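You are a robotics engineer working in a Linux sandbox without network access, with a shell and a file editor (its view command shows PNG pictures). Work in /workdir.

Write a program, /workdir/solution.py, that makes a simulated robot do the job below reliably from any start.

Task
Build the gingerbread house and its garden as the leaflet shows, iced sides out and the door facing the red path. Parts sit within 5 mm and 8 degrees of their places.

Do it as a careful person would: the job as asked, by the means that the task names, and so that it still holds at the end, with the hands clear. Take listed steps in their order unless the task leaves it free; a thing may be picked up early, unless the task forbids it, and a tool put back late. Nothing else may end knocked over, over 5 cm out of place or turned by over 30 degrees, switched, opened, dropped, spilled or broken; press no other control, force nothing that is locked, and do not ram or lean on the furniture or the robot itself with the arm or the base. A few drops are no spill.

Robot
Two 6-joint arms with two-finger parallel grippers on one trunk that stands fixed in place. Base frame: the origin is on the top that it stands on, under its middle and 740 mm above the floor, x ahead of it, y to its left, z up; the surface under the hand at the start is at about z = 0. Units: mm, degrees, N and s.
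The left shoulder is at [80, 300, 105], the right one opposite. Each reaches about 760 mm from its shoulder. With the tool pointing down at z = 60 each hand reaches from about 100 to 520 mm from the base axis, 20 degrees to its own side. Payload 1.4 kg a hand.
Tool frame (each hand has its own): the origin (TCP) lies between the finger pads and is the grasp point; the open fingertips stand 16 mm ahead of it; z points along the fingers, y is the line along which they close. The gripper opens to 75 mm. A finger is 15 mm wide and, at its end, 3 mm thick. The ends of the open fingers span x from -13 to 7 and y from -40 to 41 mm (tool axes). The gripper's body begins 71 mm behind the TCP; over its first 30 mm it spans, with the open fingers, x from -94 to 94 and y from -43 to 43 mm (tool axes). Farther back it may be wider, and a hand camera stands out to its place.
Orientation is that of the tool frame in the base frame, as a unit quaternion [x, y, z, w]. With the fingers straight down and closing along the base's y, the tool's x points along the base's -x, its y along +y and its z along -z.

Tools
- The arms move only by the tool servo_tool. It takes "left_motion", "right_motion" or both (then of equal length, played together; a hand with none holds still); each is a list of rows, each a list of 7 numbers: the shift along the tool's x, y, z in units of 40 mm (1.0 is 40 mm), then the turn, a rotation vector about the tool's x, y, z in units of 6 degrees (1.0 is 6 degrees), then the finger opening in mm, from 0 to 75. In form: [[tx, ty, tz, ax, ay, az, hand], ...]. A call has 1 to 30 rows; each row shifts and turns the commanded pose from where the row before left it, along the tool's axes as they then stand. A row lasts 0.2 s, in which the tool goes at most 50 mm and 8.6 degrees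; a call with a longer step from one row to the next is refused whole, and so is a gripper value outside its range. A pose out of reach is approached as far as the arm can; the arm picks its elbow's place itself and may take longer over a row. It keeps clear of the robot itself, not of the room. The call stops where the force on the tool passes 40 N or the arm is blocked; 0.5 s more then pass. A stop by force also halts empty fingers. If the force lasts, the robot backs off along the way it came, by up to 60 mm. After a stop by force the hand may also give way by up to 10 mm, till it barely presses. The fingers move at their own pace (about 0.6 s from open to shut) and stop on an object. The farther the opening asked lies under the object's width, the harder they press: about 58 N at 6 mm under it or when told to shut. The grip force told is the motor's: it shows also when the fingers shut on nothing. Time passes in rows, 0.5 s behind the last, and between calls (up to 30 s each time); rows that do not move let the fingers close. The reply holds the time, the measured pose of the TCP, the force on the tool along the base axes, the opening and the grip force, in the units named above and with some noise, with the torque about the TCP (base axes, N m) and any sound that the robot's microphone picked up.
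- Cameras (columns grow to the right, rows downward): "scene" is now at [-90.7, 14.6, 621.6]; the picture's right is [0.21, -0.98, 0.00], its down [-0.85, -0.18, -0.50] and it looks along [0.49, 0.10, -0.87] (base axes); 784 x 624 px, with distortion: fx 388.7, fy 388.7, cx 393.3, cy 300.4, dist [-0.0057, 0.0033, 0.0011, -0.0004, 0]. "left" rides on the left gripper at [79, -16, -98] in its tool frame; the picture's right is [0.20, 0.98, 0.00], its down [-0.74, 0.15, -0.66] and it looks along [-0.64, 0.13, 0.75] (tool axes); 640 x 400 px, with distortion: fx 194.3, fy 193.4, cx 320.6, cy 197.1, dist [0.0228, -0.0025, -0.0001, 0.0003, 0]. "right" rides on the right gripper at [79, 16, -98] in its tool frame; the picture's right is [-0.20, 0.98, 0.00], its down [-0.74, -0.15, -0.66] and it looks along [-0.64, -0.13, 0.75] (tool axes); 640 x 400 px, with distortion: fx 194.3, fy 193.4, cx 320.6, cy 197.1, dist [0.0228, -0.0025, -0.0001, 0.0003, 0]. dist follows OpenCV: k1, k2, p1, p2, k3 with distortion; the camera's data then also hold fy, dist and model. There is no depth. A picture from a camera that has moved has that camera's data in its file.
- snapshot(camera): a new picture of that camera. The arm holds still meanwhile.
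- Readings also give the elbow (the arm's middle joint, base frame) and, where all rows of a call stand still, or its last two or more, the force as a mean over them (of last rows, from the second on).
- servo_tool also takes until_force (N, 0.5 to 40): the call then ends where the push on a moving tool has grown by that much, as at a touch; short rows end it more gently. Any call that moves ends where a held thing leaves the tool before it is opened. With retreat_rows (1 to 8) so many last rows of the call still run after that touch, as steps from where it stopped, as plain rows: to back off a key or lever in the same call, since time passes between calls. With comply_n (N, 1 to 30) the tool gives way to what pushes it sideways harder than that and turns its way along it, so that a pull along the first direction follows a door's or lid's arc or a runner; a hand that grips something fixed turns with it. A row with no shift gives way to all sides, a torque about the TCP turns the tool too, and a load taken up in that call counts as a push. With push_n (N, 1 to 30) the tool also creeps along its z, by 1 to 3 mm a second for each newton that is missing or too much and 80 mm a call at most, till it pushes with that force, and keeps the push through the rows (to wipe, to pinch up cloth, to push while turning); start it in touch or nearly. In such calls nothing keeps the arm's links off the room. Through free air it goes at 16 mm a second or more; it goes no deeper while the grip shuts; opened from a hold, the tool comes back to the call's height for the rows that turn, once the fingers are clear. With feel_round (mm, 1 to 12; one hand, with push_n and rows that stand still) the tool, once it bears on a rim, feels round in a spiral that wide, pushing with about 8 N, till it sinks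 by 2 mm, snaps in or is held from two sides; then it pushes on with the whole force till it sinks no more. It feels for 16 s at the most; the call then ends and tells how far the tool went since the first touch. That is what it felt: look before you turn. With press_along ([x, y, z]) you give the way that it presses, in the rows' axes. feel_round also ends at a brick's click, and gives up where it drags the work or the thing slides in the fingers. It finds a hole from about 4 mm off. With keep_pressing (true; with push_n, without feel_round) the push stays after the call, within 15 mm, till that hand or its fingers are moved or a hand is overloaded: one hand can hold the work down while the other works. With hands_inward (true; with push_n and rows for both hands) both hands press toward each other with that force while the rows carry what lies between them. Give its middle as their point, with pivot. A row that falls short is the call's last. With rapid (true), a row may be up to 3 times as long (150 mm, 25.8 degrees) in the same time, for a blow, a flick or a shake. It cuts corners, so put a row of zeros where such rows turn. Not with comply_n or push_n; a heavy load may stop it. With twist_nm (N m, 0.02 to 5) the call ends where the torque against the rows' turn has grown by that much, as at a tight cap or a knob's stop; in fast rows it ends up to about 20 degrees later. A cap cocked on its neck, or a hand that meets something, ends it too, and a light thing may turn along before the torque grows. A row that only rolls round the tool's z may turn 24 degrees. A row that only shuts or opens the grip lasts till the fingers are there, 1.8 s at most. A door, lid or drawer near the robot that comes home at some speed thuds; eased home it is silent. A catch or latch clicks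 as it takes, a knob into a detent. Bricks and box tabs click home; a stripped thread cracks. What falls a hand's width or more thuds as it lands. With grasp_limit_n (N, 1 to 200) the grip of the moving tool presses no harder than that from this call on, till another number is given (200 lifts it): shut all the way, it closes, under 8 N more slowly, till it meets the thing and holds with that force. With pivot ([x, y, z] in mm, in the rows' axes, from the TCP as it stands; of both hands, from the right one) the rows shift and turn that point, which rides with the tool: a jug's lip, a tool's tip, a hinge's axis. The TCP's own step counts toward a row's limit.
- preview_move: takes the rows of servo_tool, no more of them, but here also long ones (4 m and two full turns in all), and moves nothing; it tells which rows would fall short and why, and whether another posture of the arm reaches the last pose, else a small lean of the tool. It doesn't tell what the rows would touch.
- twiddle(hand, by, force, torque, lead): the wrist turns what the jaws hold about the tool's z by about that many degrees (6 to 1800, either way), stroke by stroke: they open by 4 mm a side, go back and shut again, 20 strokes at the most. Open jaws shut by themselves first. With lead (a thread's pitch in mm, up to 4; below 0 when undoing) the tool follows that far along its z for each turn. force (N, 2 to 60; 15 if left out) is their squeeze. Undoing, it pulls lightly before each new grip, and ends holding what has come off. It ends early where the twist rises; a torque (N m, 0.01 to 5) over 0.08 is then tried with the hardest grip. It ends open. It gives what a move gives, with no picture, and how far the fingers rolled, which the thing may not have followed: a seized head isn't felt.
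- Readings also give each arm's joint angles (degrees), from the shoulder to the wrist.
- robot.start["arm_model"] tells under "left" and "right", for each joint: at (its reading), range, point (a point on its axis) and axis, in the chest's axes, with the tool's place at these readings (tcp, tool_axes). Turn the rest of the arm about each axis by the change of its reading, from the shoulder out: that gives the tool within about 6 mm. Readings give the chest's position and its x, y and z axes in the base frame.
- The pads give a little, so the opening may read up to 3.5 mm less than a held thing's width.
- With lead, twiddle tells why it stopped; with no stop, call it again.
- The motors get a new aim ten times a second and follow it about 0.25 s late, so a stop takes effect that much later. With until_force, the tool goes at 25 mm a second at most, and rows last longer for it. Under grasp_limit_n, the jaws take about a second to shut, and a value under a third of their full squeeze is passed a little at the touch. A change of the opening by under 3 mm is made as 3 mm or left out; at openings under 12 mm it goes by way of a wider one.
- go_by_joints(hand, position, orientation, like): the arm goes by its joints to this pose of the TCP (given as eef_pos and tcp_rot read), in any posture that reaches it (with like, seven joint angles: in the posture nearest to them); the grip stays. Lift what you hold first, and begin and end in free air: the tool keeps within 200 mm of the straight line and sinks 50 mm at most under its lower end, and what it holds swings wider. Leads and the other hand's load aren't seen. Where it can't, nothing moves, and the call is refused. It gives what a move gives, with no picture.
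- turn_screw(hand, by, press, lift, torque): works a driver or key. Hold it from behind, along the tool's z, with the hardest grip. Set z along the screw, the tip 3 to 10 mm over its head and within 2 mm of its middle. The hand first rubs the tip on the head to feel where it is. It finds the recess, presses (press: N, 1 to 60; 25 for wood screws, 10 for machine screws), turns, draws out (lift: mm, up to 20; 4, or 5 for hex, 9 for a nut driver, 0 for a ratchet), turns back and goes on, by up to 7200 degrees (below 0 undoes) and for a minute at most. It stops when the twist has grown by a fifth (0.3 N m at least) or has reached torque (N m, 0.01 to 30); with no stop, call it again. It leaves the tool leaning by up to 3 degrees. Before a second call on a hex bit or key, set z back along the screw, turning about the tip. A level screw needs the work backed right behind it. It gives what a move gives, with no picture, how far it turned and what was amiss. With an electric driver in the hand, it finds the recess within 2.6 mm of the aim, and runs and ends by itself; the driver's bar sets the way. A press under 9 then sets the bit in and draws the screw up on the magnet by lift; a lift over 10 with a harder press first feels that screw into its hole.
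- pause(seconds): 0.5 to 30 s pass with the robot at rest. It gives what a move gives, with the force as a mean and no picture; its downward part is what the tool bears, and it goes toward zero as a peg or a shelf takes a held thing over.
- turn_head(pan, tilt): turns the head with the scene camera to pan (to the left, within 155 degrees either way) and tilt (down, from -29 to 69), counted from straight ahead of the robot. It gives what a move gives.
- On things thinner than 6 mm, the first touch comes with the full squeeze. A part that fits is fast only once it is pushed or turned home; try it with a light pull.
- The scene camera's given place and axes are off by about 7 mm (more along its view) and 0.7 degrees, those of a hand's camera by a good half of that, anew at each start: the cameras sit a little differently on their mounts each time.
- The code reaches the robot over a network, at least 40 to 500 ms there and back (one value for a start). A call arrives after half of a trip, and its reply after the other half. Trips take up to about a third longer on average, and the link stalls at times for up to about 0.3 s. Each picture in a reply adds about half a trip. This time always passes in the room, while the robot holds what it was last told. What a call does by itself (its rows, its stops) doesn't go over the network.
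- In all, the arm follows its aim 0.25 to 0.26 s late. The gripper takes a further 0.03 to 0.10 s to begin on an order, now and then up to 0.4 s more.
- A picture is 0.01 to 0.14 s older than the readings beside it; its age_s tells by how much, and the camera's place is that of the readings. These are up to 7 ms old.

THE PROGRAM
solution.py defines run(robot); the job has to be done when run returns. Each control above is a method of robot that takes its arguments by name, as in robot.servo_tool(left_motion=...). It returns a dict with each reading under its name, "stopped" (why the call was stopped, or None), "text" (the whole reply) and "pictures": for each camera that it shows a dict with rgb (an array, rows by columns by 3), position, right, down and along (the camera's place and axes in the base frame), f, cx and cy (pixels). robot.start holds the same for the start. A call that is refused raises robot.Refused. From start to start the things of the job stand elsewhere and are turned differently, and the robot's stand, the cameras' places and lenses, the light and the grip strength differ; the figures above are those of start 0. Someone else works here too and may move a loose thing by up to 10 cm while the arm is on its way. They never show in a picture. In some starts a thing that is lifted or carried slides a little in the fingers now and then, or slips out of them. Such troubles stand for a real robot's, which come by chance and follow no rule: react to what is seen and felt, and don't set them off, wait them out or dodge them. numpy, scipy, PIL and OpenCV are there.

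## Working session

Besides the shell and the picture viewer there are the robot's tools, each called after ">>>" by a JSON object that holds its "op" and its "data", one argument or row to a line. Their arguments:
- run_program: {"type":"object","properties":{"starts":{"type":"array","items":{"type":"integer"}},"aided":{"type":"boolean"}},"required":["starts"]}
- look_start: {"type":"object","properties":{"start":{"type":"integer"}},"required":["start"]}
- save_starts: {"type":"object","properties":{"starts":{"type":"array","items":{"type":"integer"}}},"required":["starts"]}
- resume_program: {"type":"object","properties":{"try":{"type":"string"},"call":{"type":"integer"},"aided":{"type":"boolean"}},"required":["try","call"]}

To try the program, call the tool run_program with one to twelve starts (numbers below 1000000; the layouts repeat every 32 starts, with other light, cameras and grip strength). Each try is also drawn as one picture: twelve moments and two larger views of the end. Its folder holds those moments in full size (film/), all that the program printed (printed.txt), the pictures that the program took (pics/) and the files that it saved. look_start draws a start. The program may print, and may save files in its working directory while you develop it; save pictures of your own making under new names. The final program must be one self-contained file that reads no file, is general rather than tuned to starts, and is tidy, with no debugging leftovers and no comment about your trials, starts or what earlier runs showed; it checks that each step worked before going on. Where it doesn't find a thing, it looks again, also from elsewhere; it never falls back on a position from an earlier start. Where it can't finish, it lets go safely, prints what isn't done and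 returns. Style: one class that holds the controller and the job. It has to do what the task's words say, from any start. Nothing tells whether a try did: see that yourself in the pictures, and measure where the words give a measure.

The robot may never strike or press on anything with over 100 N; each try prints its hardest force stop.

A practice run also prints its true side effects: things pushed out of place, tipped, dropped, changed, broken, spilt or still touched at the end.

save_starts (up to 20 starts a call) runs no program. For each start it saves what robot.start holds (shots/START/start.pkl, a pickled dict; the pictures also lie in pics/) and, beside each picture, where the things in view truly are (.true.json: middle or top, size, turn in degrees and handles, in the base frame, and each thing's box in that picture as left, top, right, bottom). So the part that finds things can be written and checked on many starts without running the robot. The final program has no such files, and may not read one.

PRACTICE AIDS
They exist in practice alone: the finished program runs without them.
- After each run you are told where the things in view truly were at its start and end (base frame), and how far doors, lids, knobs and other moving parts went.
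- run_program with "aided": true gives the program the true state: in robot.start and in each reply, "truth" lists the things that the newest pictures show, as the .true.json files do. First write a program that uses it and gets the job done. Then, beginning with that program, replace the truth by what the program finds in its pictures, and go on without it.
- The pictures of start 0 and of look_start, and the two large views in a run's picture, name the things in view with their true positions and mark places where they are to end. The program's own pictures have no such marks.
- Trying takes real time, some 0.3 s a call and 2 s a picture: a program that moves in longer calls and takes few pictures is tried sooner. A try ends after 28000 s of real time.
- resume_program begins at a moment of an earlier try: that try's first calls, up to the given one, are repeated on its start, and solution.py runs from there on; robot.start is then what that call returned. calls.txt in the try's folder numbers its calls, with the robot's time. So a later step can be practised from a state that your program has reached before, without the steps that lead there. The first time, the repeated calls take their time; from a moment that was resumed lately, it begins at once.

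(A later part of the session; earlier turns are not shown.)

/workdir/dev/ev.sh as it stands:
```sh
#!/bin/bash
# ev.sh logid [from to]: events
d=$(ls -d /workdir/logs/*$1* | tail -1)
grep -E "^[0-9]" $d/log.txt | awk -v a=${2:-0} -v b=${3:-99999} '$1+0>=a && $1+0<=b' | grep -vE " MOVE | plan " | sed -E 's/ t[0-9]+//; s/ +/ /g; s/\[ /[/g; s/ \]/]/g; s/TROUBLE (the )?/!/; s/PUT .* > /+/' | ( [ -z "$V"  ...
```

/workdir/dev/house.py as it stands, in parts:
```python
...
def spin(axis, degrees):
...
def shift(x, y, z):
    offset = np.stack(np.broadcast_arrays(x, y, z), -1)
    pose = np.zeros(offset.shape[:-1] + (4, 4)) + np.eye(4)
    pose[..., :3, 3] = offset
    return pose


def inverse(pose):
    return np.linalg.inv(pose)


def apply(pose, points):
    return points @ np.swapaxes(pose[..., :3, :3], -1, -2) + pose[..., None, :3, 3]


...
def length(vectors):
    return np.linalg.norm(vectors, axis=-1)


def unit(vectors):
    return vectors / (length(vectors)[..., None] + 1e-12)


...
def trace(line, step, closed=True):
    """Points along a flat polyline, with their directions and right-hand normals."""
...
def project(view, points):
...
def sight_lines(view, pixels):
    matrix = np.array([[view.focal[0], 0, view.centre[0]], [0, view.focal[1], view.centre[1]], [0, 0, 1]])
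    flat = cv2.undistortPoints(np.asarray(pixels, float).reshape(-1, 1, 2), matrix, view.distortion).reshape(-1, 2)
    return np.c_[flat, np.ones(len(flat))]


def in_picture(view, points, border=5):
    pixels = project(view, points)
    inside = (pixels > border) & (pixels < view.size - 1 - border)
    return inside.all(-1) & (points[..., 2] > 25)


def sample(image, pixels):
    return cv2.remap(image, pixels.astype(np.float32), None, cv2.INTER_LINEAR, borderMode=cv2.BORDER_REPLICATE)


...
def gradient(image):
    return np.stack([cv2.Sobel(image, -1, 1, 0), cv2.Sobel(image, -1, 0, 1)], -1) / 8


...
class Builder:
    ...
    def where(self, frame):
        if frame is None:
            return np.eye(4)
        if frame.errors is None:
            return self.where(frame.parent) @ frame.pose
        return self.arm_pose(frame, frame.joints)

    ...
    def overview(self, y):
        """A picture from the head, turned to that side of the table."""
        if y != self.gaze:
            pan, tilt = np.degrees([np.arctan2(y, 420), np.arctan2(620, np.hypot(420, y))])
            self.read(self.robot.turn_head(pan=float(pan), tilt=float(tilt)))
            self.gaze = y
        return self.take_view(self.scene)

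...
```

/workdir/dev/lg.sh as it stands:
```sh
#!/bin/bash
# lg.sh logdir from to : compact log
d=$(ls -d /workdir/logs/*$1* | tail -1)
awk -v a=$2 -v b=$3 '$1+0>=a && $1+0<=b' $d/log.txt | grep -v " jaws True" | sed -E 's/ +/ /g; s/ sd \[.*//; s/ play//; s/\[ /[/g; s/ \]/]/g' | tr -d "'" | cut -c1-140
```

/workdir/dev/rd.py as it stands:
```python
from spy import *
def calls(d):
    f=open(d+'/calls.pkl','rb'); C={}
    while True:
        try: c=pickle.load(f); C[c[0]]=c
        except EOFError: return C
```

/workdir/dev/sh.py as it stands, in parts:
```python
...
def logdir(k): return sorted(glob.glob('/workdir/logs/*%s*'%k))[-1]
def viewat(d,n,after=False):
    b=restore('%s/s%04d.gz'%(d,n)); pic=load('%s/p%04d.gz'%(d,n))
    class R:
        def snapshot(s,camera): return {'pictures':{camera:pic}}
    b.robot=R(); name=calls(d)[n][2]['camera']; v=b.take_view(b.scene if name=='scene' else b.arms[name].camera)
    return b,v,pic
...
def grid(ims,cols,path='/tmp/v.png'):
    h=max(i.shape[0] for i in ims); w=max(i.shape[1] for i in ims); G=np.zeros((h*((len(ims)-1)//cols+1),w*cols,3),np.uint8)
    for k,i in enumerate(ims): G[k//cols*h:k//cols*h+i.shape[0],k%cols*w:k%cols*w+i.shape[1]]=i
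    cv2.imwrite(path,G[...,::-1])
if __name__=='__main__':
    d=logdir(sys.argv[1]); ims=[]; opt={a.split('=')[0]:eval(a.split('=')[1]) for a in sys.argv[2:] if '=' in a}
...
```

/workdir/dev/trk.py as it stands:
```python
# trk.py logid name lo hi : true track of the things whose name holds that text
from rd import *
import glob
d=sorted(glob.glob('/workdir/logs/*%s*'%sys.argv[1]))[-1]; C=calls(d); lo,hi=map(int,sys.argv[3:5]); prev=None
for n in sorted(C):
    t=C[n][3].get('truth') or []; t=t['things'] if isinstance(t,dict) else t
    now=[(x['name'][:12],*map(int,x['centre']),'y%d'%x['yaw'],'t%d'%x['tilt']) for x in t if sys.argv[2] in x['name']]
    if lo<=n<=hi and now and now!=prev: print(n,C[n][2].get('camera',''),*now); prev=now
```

View /workdir/runs/029_start204/film.png

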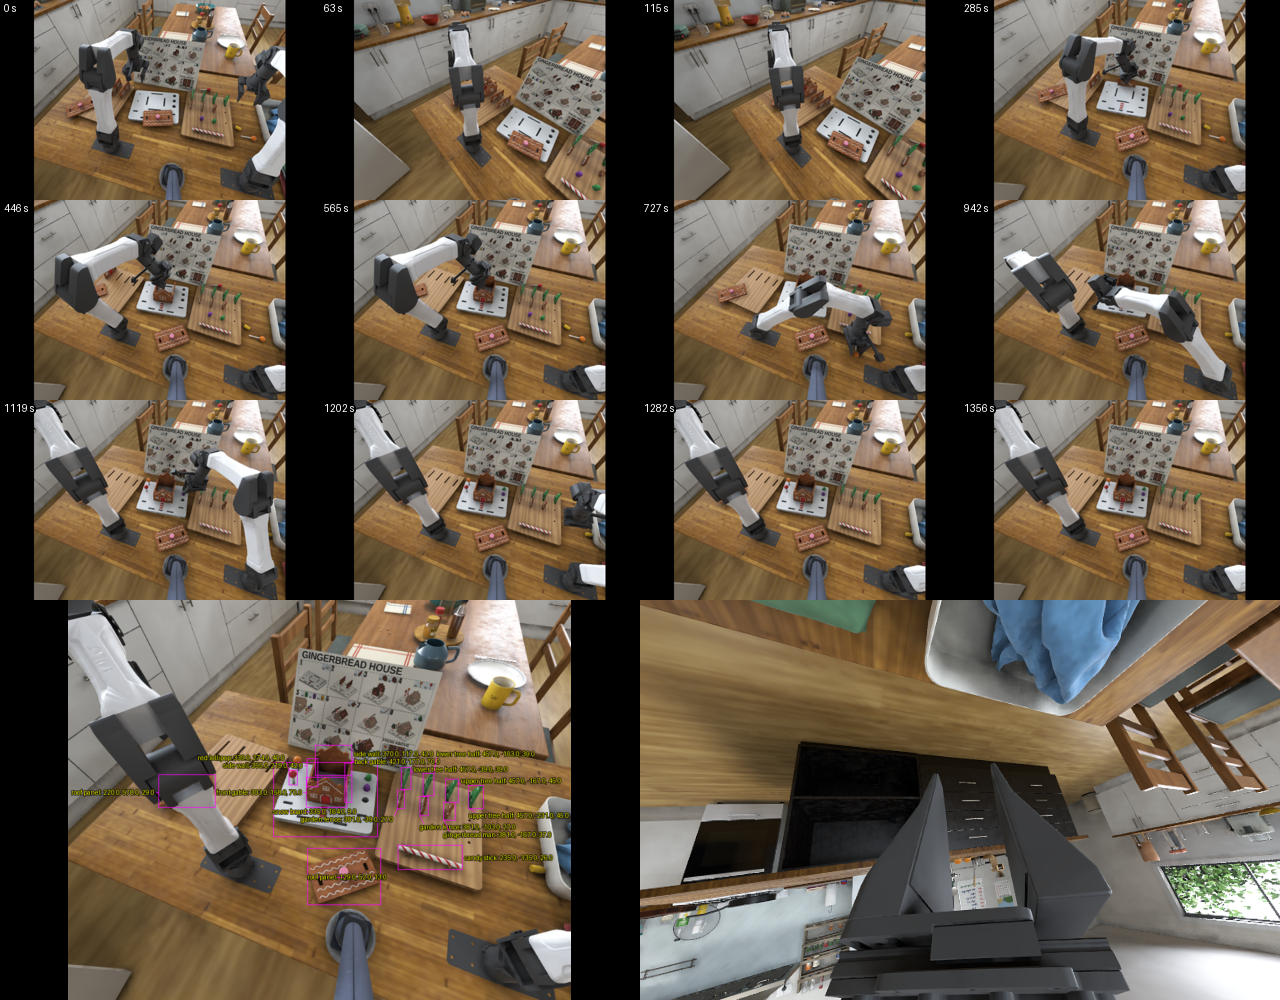

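```bash
cd /workdir/dev; ./lg.sh 10348 337 368 | cut -c1-150; python sh.py 10348 584 587 590 595 s=1 crop=0,0,640,400 fit=0
```

```text
337 t638 MOVE orange lollipop [151.3 -157.8 10.2]
 339 travel reaches right 9 at [151.4 -163.4 82.5] lag [-0.3 4.1 1.2] F [1.2 0.5 0.5] w 32.4 f0 
 340 found orange lollipop right [153.1 -158.8 9.4]
 342 travel reaches right 8 at [171.3 -141.9 90.5] lag [0.4 0.4 1.7] F [-1.2 1.8 0.1] w 32.4 f0 
 343 see right orange lollipop True [n101 q0.89 e49 b0,-1,-0, n102 q0.88 e49 b0,-1,-0] d [0.6 0.5 1.2 -0.5 -1.4 -3.7]
 345 travel reaches right 25 at [178.3 -157.1 87.4] lag [0.3 -0.4 3.2] F [1. 1.9 1.5] w 32.4 f0 
 346 see right orange lollipop True [n103 q0.73 e33 b-0,-1,-1, n104 q0.73 e34 b-0,-1,-0] d [-0.4 -0.5 0.9 0.1 -1.4 1.]
346 t651 plan orange lollipop left cost 10.0 spare 16 0.5s
 348 travel park right 24 at [238.3 -557.8 249.1] lag [-0.3 2.1 -1.6] F [-0.9 3.5 -2.7] w 32.4 f0 
 351 settle travel left 45 at [130. -159.2 55.2] lag [1. -0.4 2.5] F [0.1 2.1 -1.2] w 41.0 f0 
 352 see left orange lollipop True [n88 q0.84 e38 b0,-1,-1, n87 q0.86 e40 b1,-1,-0] d [-0.6 0.1 -0.8 -0.1 -0.2 -0.1]
 353 settle glide left 13 at [130.2 -159.8 55.6] lag [0. 0. 0.] F [0. 2.2 -0.2] w 41.0 f0 
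353 t669 TROUBLE the left arm fell short
354 t669 gone yellow gumdrop [309.9 -294.6 14.3]
 354 found yellow gumdrop scene [301.6 -391.1 12.7]
354 t669 MOVE orange lollipop [151.6 -158.3 9.]
 357 travel park left 36 at [252. 564.2 257.1] lag [4.6 -2.2 2.1] F [3.3 3. 3.9] w 41.0 f0 
 359 travel reaches right 17 at [195.4 -155.7 85.] lag [2.5 -2.3 1.1] F [2.4 -1.5 0.5] w 32.4 f0 
 360 see right orange lollipop True [n98 q0.89 e47 b0,-2,-0, n98 q0.88 e47 b0,-1,-0] d [-0.3 0.1 1.6 0. 0.2 0.8]
360 t683 plan orange lollipop left cost 16.2 spare 16 0.5s
 362 travel park right 17 at [239. -557.1 247.5] lag [0.8 2.9 -3.2] F [-1.3 3.7 -4.4] w 32.4 f0 
363 t688 HEMMED left 9
364 t688 HEMMED left 9
365 t688 HEMMED left 9
365 t688 TROUBLE the left arm would meet the robot
366 t688 MOVE orange lollipop [151.3 -158.1 9.]
 368 travel reaches right 23 at [180.5 -170.2 90.2] lag [0. 0.6 3.5] F [1.6 -0.3 3.1] w 32.4 f0 
```

View /tmp/v.png

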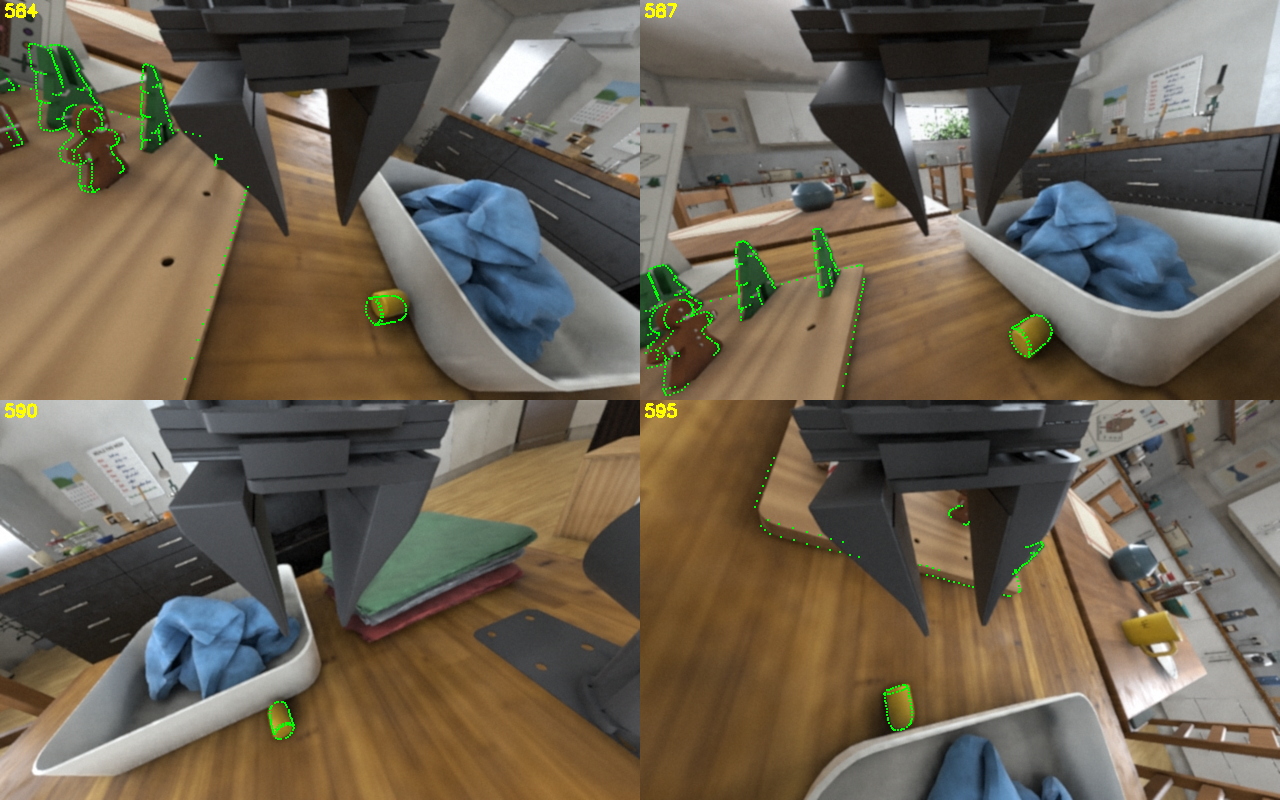

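```bash
cd /workdir/dev; cat > bask.py <<'EOF'
from sh import *
def ring(w,l,r,z,c=(0,0)): 
    p=trace(box(c[0],c[1],w,l,r),4)[0]; return p+[0,0,z]
def draw(im,b,v,pts,col,s):
    P=apply(inverse(b.where(v.camera))@b.where(b.trays['tray'])@shift(0,0,-16),pts)
    for p in project(v,P[in_picture(v,P,0)]):
        x,y=np.round((p+.5)*s-.5).astype(int); im[max(y-1,0):y+1,max(x-1,0):x+1]=col
if __name__=='__main__':
    ims=[]
    for k in '10389 10336 10381 10364 10356 10320 10372 10312 10328'.split():
        d=logdir(k); C=calls(d)
        ns=[n for n in C if C[n][1]=='snapshot' and C[n][2]['camera']=='scene' and C[n-1][1]=='turn_head' and C[n-1][2]['pan']<-40]
        b,v,pic=viewat(d,ns[-1]); 
        im=np.asarray(pic['rgb'],np.uint8); s=1.5; im=cv2.resize(im,None,fx=s,fy=s)
        for z in (0,85): draw(im,b,v,ring(280,360,1,z,(40,-440)),(255,0,0),s)
        for z in (55,): draw(im,b,v,ring(260,300,1,z,(-235,-430)),(0,255,255),s)
        draw(im,b,v,ring(300,256,10,16),(0,255,0),s)
        c=project(v,apply(inverse(b.where(v.camera))@b.where(b.trays['tray']),np.array([[-40.,-380,0]])))[0]*s
        x,y=int(max(c[0]-210,0)),int(max(c[1]-180,0)); im=np.ascontiguousarray(im[y:y+360,x:x+420]); cv2.putText(im,k,(4,16),0,.55,(255,255,0),2); ims.append(im)
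    grid(ims,3)
EOF
python bask.py
```

```text
(no output)
```

View /tmp/v.png

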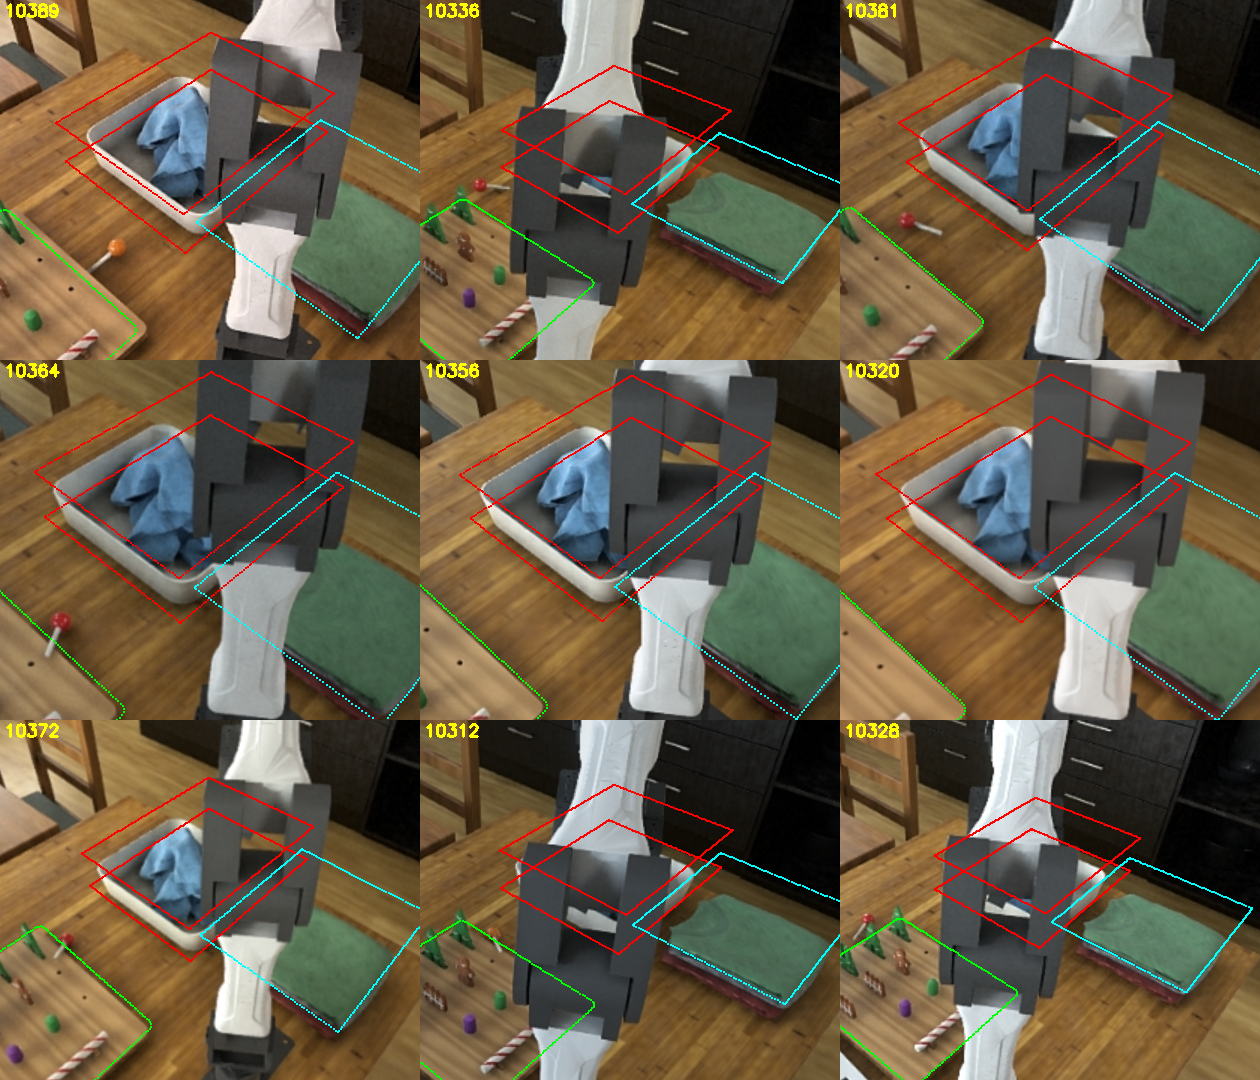

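```bash
cd /workdir/dev; cat > bask2.py <<'EOF'
from bask import *
from scipy.optimize import minimize
d=logdir('10348'); C=calls(d); ns=[n for n in C if n>580 and C[n][1]=='snapshot' and C[n][2]['camera']=='right']
V=[viewat(d,n) for n in ns]; print(ns)
def pts(q): return apply(shift(q[0],q[1],0)@spin('z',q[6]),ring(q[2],q[3],abs(q[4]),q[5]))
def score(q,blur,near=False):
    P=pts(q); tot=0
    if near: P=P[P[:,1]>q[1]+q[3]/2-q[4]]
    for b,v,pic in V:
        L=apply(inverse(b.where(v.camera))@b.where(b.trays['tray'])@shift(0,0,-16),P); m=in_picture(v,L)
        if m.sum()<5: continue
        k=('g',blur)
        if k not in v.maps: g=gradient(v.log[...,2].copy()); g=length(g); v.maps[k]=cv2.GaussianBlur(g/(g+.08),(0,0),blur)
        tot+=sample(v.maps[k],project(v,L[m])[None]).sum()/len(P)
    return -tot
best=None
for z0 in (55,65,75):
    q=np.array([40,-435,255,320,30,z0,0.])
    for blur in (5,2.5,1.2): q=minimize(score,q,args=(blur,),method='Powell',options=dict(direc=np.diag([3,3,5,5,4,3,1.]),xtol=.1,ftol=1e-3)).x
    print(q,score(q,1.2))
    if best is None or score(q,1.2)<best[0]: best=(score(q,1.2),q)
q=best[1]; ims=[]
for (b,v,pic),n in list(zip(V,ns))[:6]:
    im=np.asarray(pic['rgb'],np.uint8).copy(); draw(im,b,v,pts(q),(255,0,0),1); draw(im,b,v,pts(q*[1,1,1,1,1,0,1]-[0,0,30,30,5,0,0]),(0,255,0),1)
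    ims.append(im[::-1,::-1])
grid(ims,2); print(tw(b.where(b.trays['tray'])), tw(inverse(b.where(b.trays['tray']))@b.where(b.parts[-1])))
EOF
python bask2.py
```

```text
[584, 587, 590, 595, 599, 603, 606, 610, 613, 617, 621, 625, 629]
[ 202.3 -419.   194.   286.7   -0.2   33.2    0.9] -3.919346
[ 102.8 -432.4  254.6  315.    -0.    61.     0.8] -3.6292498
[ 189.  -425.7  189.4  307.3   25.8   38.8   -0.4] -3.774063
[ 354.1 -137.8   16.    -0.    -0.1   -1.1] [ -40.4 -263.5   -6.6   65.    76.2  -54.6]
```

View /tmp/v.png

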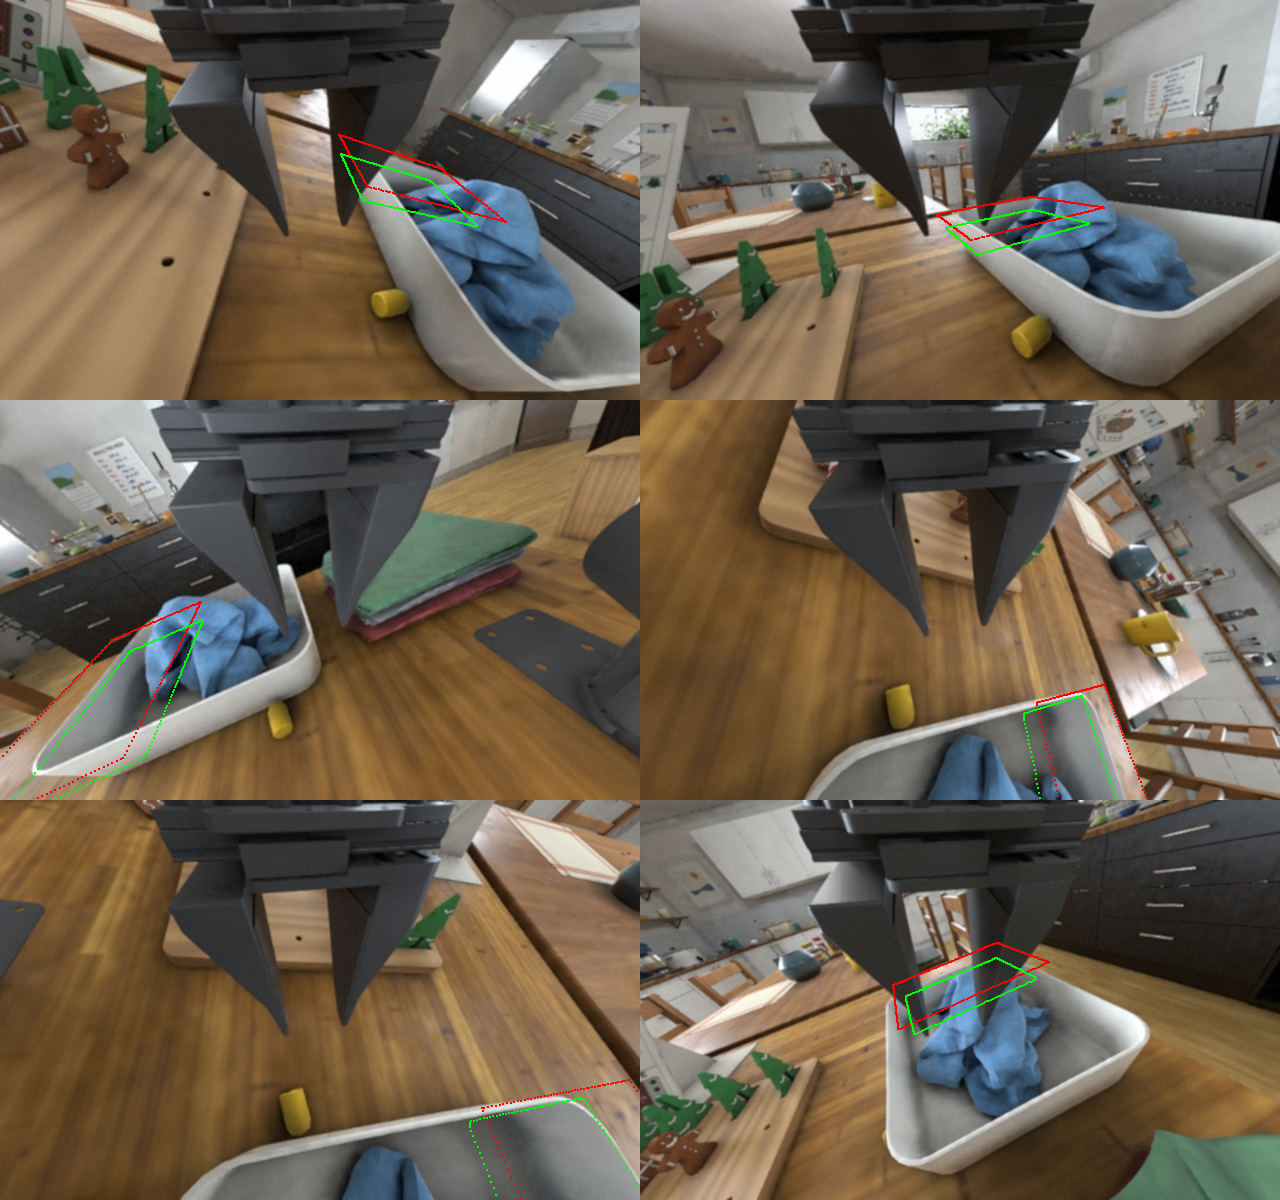

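```bash
cd /workdir/dev; cat > bask2.py <<'EOF'
from bask import *
from scipy.optimize import least_squares
d=logdir('10348'); ns=[584,587,590,595,599,603]; V=[viewat(d,n) for n in ns]
RIM=[(958,217),(1060,285),(1100,305),(1150,314),(1220,280),(1120,203),(1200,211),(1270,218),(830,765),(860,742),(950,720),(1050,700),(1085,695),(1100,740),(1113,795),(190,1185),(230,1160),(350,1133),(480,1110),(560,1098),(595,1112),(635,1175),(886,1020),(887,1100),(892,1158),(925,1165),(1050,1100),(1148,1035),(1135,1013),(1060,978),(33,770),(70,705),(120,642),(280,565),(300,610),(305,645),(240,685),(150,735),(70,765)]
FOOT=[(965,250),(1010,298),(1070,352),(1110,380),(1150,385),(1190,365),(1270,305),(365,215),(385,270),(420,345),(460,390),(100,775),(200,735),(310,690),(320,660),(1125,1078),(1040,1128),(950,1170)]
def pts(q): return apply(shift(q[0],q[1],0)@spin('z',q[6]),ring(q[2],q[3],abs(q[4]),q[5]))
def hits(L,z):
    out=[]
    for x,y in L:
        b,v,pic=V[y//400*2+x//640]; px=[639-x%640,399-y%400]; T=inverse(b.where(b.trays['tray'])@shift(0,0,-16))@b.where(v.camera)
        r=T[:3,:3]@sight_lines(v,[px])[0]; t=(z-T[2,3])/r[2]; out.append(np.r_[(T[:3,3]+t*r)[:2],t*length(r)/abs(unit(r)[2])**.5])
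    return np.array(out)
def res(q,L):
    H=hits(L,q[5]); p=apply(inverse(shift(q[0],q[1],0)@spin('z',q[6])),np.c_[H[:,:2],0*H[:,0]])[:,:2]
    e=np.abs(p)-[q[2]/2-q[4],q[3]/2-q[4]]; return (length(np.maximum(e,0))+np.minimum(e.max(1),0)-q[4])/H[:,2]*200
r=least_squares(res,[40,-435,255,320,30,65,0.],args=(RIM,),loss='soft_l1'); q=r.x; print(q,r.fun.std())
f=least_squares(lambda p:res(np.r_[p,0,q[6]],FOOT),[40,-435,235,300,30],loss='soft_l1'); q2=np.r_[f.x,0,q[6]]; print(q2,f.fun.std()); ims=[]
for (b,v,pic),n in list(zip(V,ns)):
    im=np.asarray(pic['rgb'],np.uint8).copy(); draw(im,b,v,pts(q),(255,0,0),1); draw(im,b,v,pts(q2),(0,255,0),1)
    for z in (0,45): draw(im,b,v,ring(230,280,1,z,(-245,-430)),(0,255,255),1)
    ims.append(im[::-1,::-1])
grid(ims,2)
EOF
python bask2.py
```

```text
[  35.2 -389.5  270.4  234.2   27.2   60.    -0.4] 2.690837685488893
[  41.9 -402.9  271.2  240.9   33.4    0.    -0.4] 1.4506001439708038
```

View /tmp/v.png

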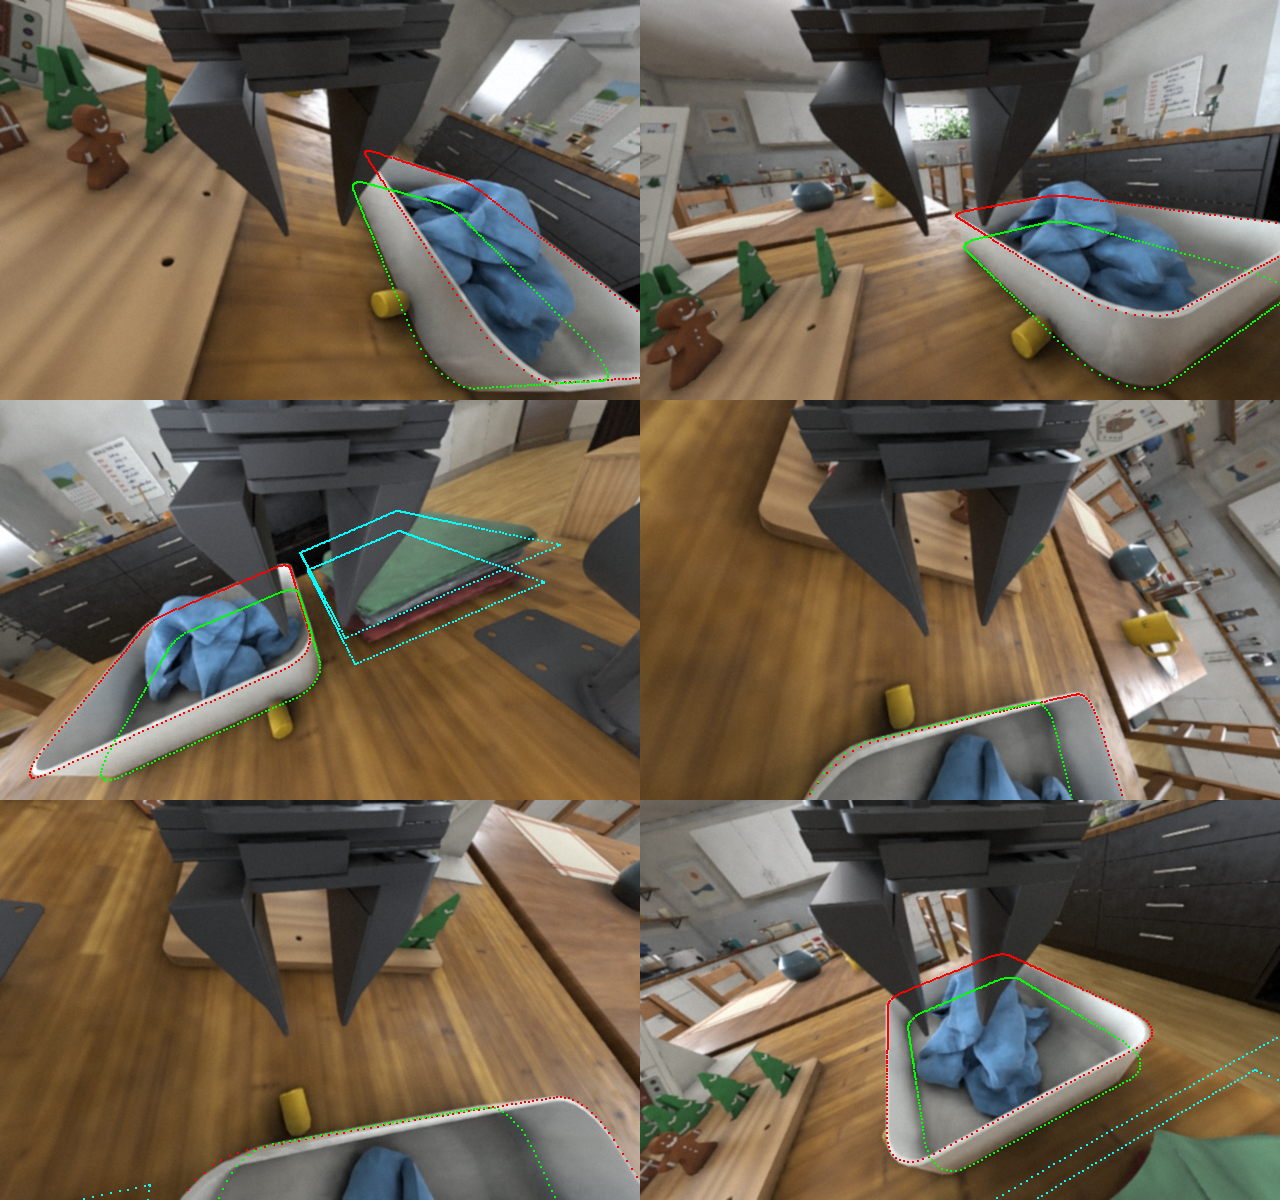

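```bash
cd /workdir/dev; echo 192; python trk.py 10389 roof 0 200 | tail -8; ./lg.sh 10389 138 150 | grep -v travel | cut -c1-120; echo 201; python trk.py 10356 "green gum" 0 600|tail -4;  ./lg.sh 10356 398 402 | cut -c1-120; echo 202;  python trk.py 10320 roof 300 600 | tail -5; ./lg.sh 10320 556 575 | grep -v travel| cut -c1-120; echo 203; python trk.py 10372 "gumdrop" 0 700 | tail -8; ./lg.sh 10372 132 134 | cut -c1-120; ./lg.sh 10372 456 457 | cut -c1-120; ./ev.sh 10372
```

```text
192
63 scene ('roof panel', 220, 268, 26, 'y-75', 't9') ('roof panel', 261, 616, 26, 'y-175', 't10')
65 scene ('roof panel', 220, 268, 26, 'y-75', 't9')
70 left ('roof panel', 220, 268, 26, 'y-75', 't9') ('roof panel', 261, 616, 26, 'y-175', 't10')
97  ('roof panel', 220, 269, 45, 'y-75', 't9') ('roof panel', 261, 616, 26, 'y-175', 't10')
100  ('roof panel', 168, 186, 29, 'y165', 't1') ('roof panel', 261, 616, 26, 'y-175', 't10')
101  ('roof panel', 168, 183, 30, 'y164', 't1') ('roof panel', 261, 616, 26, 'y-175', 't10')
103  ('roof panel', 168, 183, 16, 'y164', 't0') ('roof panel', 261, 616, 26, 'y-175', 't10')
107  ('roof panel', 170, 185, 13, 'y164', 't0') ('roof panel', 261, 616, 26, 'y-175', 't10')
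 138 settle glide left 14 at [456.9 177. 105.7] lag [0.1 1.2 1.] F [-1.6 1.1 -1.1] w 21.5 f0 
 139 see left board True [n348 q0.82 e144 b0,-0, n348 q0.82 e147 b0,-0] d [-0.3 0.3 -0.1 -0. 0.1 0.]
 139 see left wall True [n143 q0.77 e52 b0,-0, n138 q0.83 e59 b0,0] d [-0.8 0.9 -0. -0.4 -0. -0.4]
139 t259 PUT wall > back gable [-0.7 0.9 -0.1 -0.4 -0. -0.4]
140 t259 gone roof [272.6 712.5 7.4]
 140 found roof scene [269.8 638.7 14.1]
140 t259 MOVE wall [457.7 173.4 41.8]
140 t259 plan wall left cost 7.9 spare 16 0.0s
 144 see left wall True [n76 q0.92 e39 b1,-1, n74 q0.95 e40 b1,0] d [1. 0.6 0.1 0.4 -0.2 0.1]
 145 settle glide left 15 at [457.7 171.5 71.1] lag [-0.2 -0.4 1.3] F [-0.7 0.9 -0.7] w 21.5 f0 
 146 see left wall True [n110 q0.91 e55 b1,-0, n110 q0.92 e56 b1,0] d [1.2 0.2 -0.1 0.1 -0.1 -0.1]
 147 settle glide left 9 at [458.3 172.2 69.4] lag [0.5 0.1 -0.3] F [0.7 -0.2 -0.1] w 21.5 f0 
 148 grip pick left 1 at [457.4 172.3 69.3] lag [-0.3 0.2 -0.4] F [1.5 0.1 1.3] w 6.0 f18 
 149 settle glide left 12 at [458.1 172.7 80.9] lag [-0.2 0.7 -2.7] F [-0.1 0. -0.7] w 6.0 f17 
 150 settle glide left 13 at [468.6 172.1 100.3] lag [0.1 -0.4 -0.4] F [0.4 1.3 -0.7] w 6.0 f18 
201
337 left ('green gumdro', 305, -167, 31, 'y0', 't0')
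398 t878 gone green gumdrop [302.7 -164.7 30.5]
 401 travel park right 32 at [234.9 -542.4 243.9] lag [-0.5 2.3 -2.1] F [-2.1 3.6 -5.9] w 40.3 f0 
202
300  ('roof panel', 122, -64, 13, 'y162', 't0') ('roof panel', 206, 601, 29, 'y-154', 't0')
564  ('roof panel', 122, -64, 13, 'y162', 't0') ('roof panel', 245, 548, 29, 'y-134', 't0')
565 left ('roof panel', 122, -64, 13, 'y162', 't0') ('roof panel', 256, 527, 29, 'y-134', 't0')
 556 grip release right 1 at [313.2 69.9 37.2] lag [1.9 0.5 1.6] F [0. 0.3 0.2] w 22.2 f0 
 557 grip release right 1 at [312.8 69.3 37.1] lag [1.6 -0.1 1.5] F [-1.8 -2.9 -0.7] w 33.1 f0 
 558 settle glide right 13 at [312.4 69.6 63.7] lag [0.8 0.5 -0.4] F [-3.7 -3.9 -1.5] w 33.1 f0 
 559 see right board True [n233 q0.77 e87 b-0,0, n232 q0.77 e87 b-0,0] d [0.6 -0.3 0.2 -0. 0. -0.1]
 559 see right yellow gumdrop True [n31 q0.73 e10 b-0,-0, n31 q0.76 e11 b-0,-0] d [0.3 -0.2 -0.2 0.2 -0.2 0.]
559 t1174 PUT yellow gumdrop > yellow gumdrop [0.2 -0.2 -0.2 0.2 -0.2 0.]
560 t1174 MOVE roof [189.7 609.4 30.4]
568 t1190 TROUBLE the roof is not where it was seen
 570 see left board None [] d [0. -0. 0. 0. -0. 0.]
 570 see left wall None [] d [0. 0. -0. -0. -0. 0.]
 573 see left board True [n117 q0.81 e46 b-1,-0, n117 q0.83 e49 b-0,-0] d [-0.4 -0.9 -0.6 0.2 0. -0.4]
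 573 see left wall True [n162 q0.85 e59 b-1,0, n175 q0.85 e65 b-1,-0] d [0.1 -0.6 0.3 -0.1 -0. 0.1]
 574 see left board True [n117 q0.84 e51 b-1,-0, n117 q0.84 e51 b-0,-0] d [-0.1 -0.1 -0.2 0.1 -0. -0.2]
 574 see left wall None [] d [0. 0. 0. 0. 0. 0.]
203
554 left ('yellow gumdr', 108, -89, 15, 'y-130', 't0') ('purple gumdr', 305, -103, 31, 'y0', 't0') ('green gumdro', 305, -167, 31, 'y0', 't0')
558 left ('yellow gumdr', 108, -89, 15, 'y-130', 't0') ('green gumdro', 305, -167, 31, 'y0', 't0')
574 scene ('yellow gumdr', 108, -89, 15, 'y-130', 't0') ('purple gumdr', 305, -103, 31, 'y0', 't0')
593 left ('yellow gumdr', 108, -89, 15, 'y-130', 't0')
619 right ('yellow gumdr', 108, -89, 15, 'y-130', 't0') ('green gumdro', 305, -167, 31, 'y0', 't0')
622 right ('yellow gumdr', 108, -89, 15, 'y-130', 't0')
659 right ('yellow gumdr', 108, -89, 15, 'y-130', 't0') ('purple gumdr', 305, -103, 31, 'y0', 't0') ('green gumdro', 305, -167, 31, 'y0', 't0')
663 right ('yellow gumdr', 108, -89, 15, 'y-130', 't0')
132 t236 gone purple gumdrop [299.3 -102.6 30.3]
 134 travel park left 28 at [231.7 548.1 236.9] lag [2.9 1.9 -4.7] F [0.2 -0.7 -1.9] w 37.0 f0 
456 t888 gone green gumdrop [299.6 -166.8 30.5]
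; 131 +table; 132 gone purple gumdrop [299.3 -102.6 30.3]; 170 +table; 199 +back gable; 228 +left wall; 256 +right wall; 285 +back gable; 314 +front gable; 351 +table; 421 +orange lollipop; 455 +table; 456 gone green gumdrop [299.6 -166.8 30.5]; 518 TURNED; 533 +tablex5; 745 TURNED; 763 +table; 815 TURNED; 831 +tablex3; 965 +red lollipop; 1007 +orange lollipopx2; 1106 +green gumdrop; 1139 +purple gumdrop; 1179 +yellow gumdrop; 1226 +left roof panel; 1275 +right roof panel; 1304 +candy stick; 1331 +left lower tree half; 1360 +right lower tree half; 1386 +right upper tree half; 1415 +left upper tree half; 1444 +right upper tree half; 1472 +left fence; 1505 +right fence; 1533 +gingerbread man; 1533 CHECK; 1550 END real 3470 cpu 288
```

```bash
cd /workdir/dev; grep -E "^[0-9]" ../logs/*10372/log.txt | awk '$1>=314 && $1<=1075' | sed -E 's/ t[0-9]+//; s/ +/ /g; s/\[ /[/g' | cut -c1-90; python trk.py 10372 "red lolli" 420 1000 | awk 'NR%3==0' | cut -c1-70 | head -40
```

```text
314 PUT front gable > front gable [0.3 0.6 0.1 0. -0.1 0.1]
315 MOVE orange lollipop [638.5 -111.6 15.1]
326 plan orange lollipop right cost 52.4 spare 16 16.0s
351 PUT orange lollipop > table [-0.9 1.2 0.1 -0.3 -0.3 -0.5]
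352 MOVE orange lollipop [118.8 -148.8 9.7]
361 plan orange lollipop left cost 14.1 spare 16 0.9s
421 PUT orange lollipop > orange lollipop [0.8 4.7 -1.2 -5.8 1.2 -0.1]
422 MOVE red lollipop [425.3 -260.6 9.5]
433 plan red lollipop right cost 29.8 spare 16 38.2s
455 PUT red lollipop > table [-1.7 -0.2 0.8 0.2 1.7 -0.4]
456 gone green gumdrop [299.6 -166.8 30.5]
462 MOVE red lollipop [90.9 -147.7 11.3]
471 plan red lollipop left cost 9.1 spare 16 1.0s
518 TURNED
533 PUT red lollipop > table [-0.9 -0.6 -0.5 0.5 1.2 0.5]
534 MOVE red lollipop [88.9 -146.3 10.7]
546 plan red lollipop left cost 9.5 spare 16 0.9s
573 PUT red lollipop > table [-0.7 1.6 -0.1 0. -0.3 -0.1]
574 MOVE red lollipop [89.7 -144.8 9.8]
585 plan red lollipop left cost 9.8 spare 16 0.8s
612 PUT red lollipop > table [-1.5 0.3 -1.9 0.4 -0.1 -0.3]
613 MOVE red lollipop [86.5 -145.2 10.6]
625 plan red lollipop left cost 9.3 spare 16 1.2s
652 PUT red lollipop > table [-0.6 -0.1 -2.7 -0. -0.7 -0.2]
653 MOVE red lollipop [82.8 -147.1 9.2]
666 plan red lollipop left cost 9.4 spare 16 0.7s
693 PUT red lollipop > table [-0.2 -1.9 1.1 -1. -4.4 -0.4]
694 MOVE red lollipop [84.2 -148.5 7.4]
707 plan red lollipop left cost 9.1 spare 16 0.8s
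745 TURNED
763 PUT red lollipop > table [-0.6 -0.8 -1.5 -0.1 0.5 -0.5]
764 MOVE red lollipop [79.4 -151.9 10.2]
776 plan red lollipop left cost 9.4 spare 16 0.8s
815 TURNED
831 PUT red lollipop > table [-0.6 0.6 -1.5 0.1 0.3 1. ]
832 MOVE red lollipop [76.3 -152.9 9.6]
845 plan red lollipop left cost 9.3 spare 16 0.8s
872 PUT red lollipop > table [-1.5 -1.4 -1.2 -0.2 0.5 -0.1]
873 MOVE red lollipop [74. -155.8 10.8]
887 plan red lollipop left cost 9.6 spare 16 0.8s
911 PUT red lollipop > table [-2.7 -1.1 -2. 0.8 2.9 0.6]
912 MOVE red lollipop [71.5 -158.5 12.3]
925 plan red lollipop left cost 11.1 spare 16 0.7s
965 PUT red lollipop > red lollipop [1.7 -1. -0.1 1.7 1.3 -0.1]
972 MOVE orange lollipop [399.3 261.4 41.6]
972 plan orange lollipop left cost 4.0 spare 16 0.9s
1007 PUT orange lollipop > orange lollipop [1.6 -3.2 0.1 2.2 1.8 0.3]
1017 MOVE orange lollipop [402.1 257.6 39.1]
1017 plan orange lollipop left cost 4.0 spare 16 0.9s
1053 PUT orange lollipop > orange lollipop [3.5 4.7 0.2 -6. 4.1 -0.2]
1066 MOVE green gumdrop [298. -166.2 31.9]
444  ('red lollipop', 94, -148, 31, 'y113', 't91')
449  ('red lollipop', 96, -145, 15, 'y116', 't86')
481  ('red lollipop', 95, -143, 8, 'y119', 't81')
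486  ('red lollipop', 350, 256, 69, 'y37', 't1')
493  ('red lollipop', 349, 258, 58, 'y37', 't9')
499  ('red lollipop', 353, 261, 57, 'y38', 't7')
504  ('red lollipop', 354, 259, 52, 'y40', 't11')
507  ('red lollipop', 351, 263, 59, 'y40', 't16')
516  ('red lollipop', 354, 259, 58, 'y43', 't5')
522  ('red lollipop', 119, -145, 58, 'y118', 't79')
527  ('red lollipop', 95, -143, 14, 'y118', 't79')
556  ('red lollipop', 96, -144, 8, 'y118', 't81')
562  ('red lollipop', 95, -144, 12, 'y120', 't76')
568  ('red lollipop', 95, -146, 12, 'y119', 't76')
595  ('red lollipop', 94, -144, 8, 'y117', 't81')
599  ('red lollipop', 91, -142, 27, 'y117', 't78')
605  ('red lollipop', 92, -143, 13, 'y117', 't75')
610  ('red lollipop', 91, -144, 8, 'y115', 't81')
639  ('red lollipop', 89, -144, 30, 'y115', 't78')
645  ('red lollipop', 90, -144, 12, 'y116', 't75')
650  ('red lollipop', 87, -146, 8, 'y113', 't81')
682  ('red lollipop', 86, -146, 13, 'y116', 't72')
688  ('red lollipop', 85, -147, 11, 'y114', 't77')
717  ('red lollipop', 85, -148, 8, 'y113', 't81')
722  ('red lollipop', 353, 259, 68, 'y44', 't2')
728 right ('red lollipop', 352, 261, 56, 'y41', 't1')
735  ('red lollipop', 353, 254, 56, 'y37', 't0')
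740  ('red lollipop', 356, 253, 52, 'y37', 't2')
743  ('red lollipop', 352, 258, 55, 'y38', 't2')
750  ('red lollipop', 84, -148, 25, 'y113', 't81')
756  ('red lollipop', 84, -152, 12, 'y114', 't80')
759  ('red lollipop', 85, -152, 10, 'y114', 't81')
787  ('red lollipop', 84, -153, 25, 'y113', 't81')
793  ('red lollipop', 350, 263, 55, 'y38', 't4')
805  ('red lollipop', 354, 257, 55, 'y41', 't3')
810  ('red lollipop', 354, 256, 52, 'y43', 't3')
813  ('red lollipop', 351, 261, 57, 'y43', 't5')
821  ('red lollipop', 84, -151, 28, 'y115', 't80')
827  ('red lollipop', 80, -153, 9, 'y114', 't80')
859  ('red lollipop', 79, -151, 26, 'y115', 't79')
```

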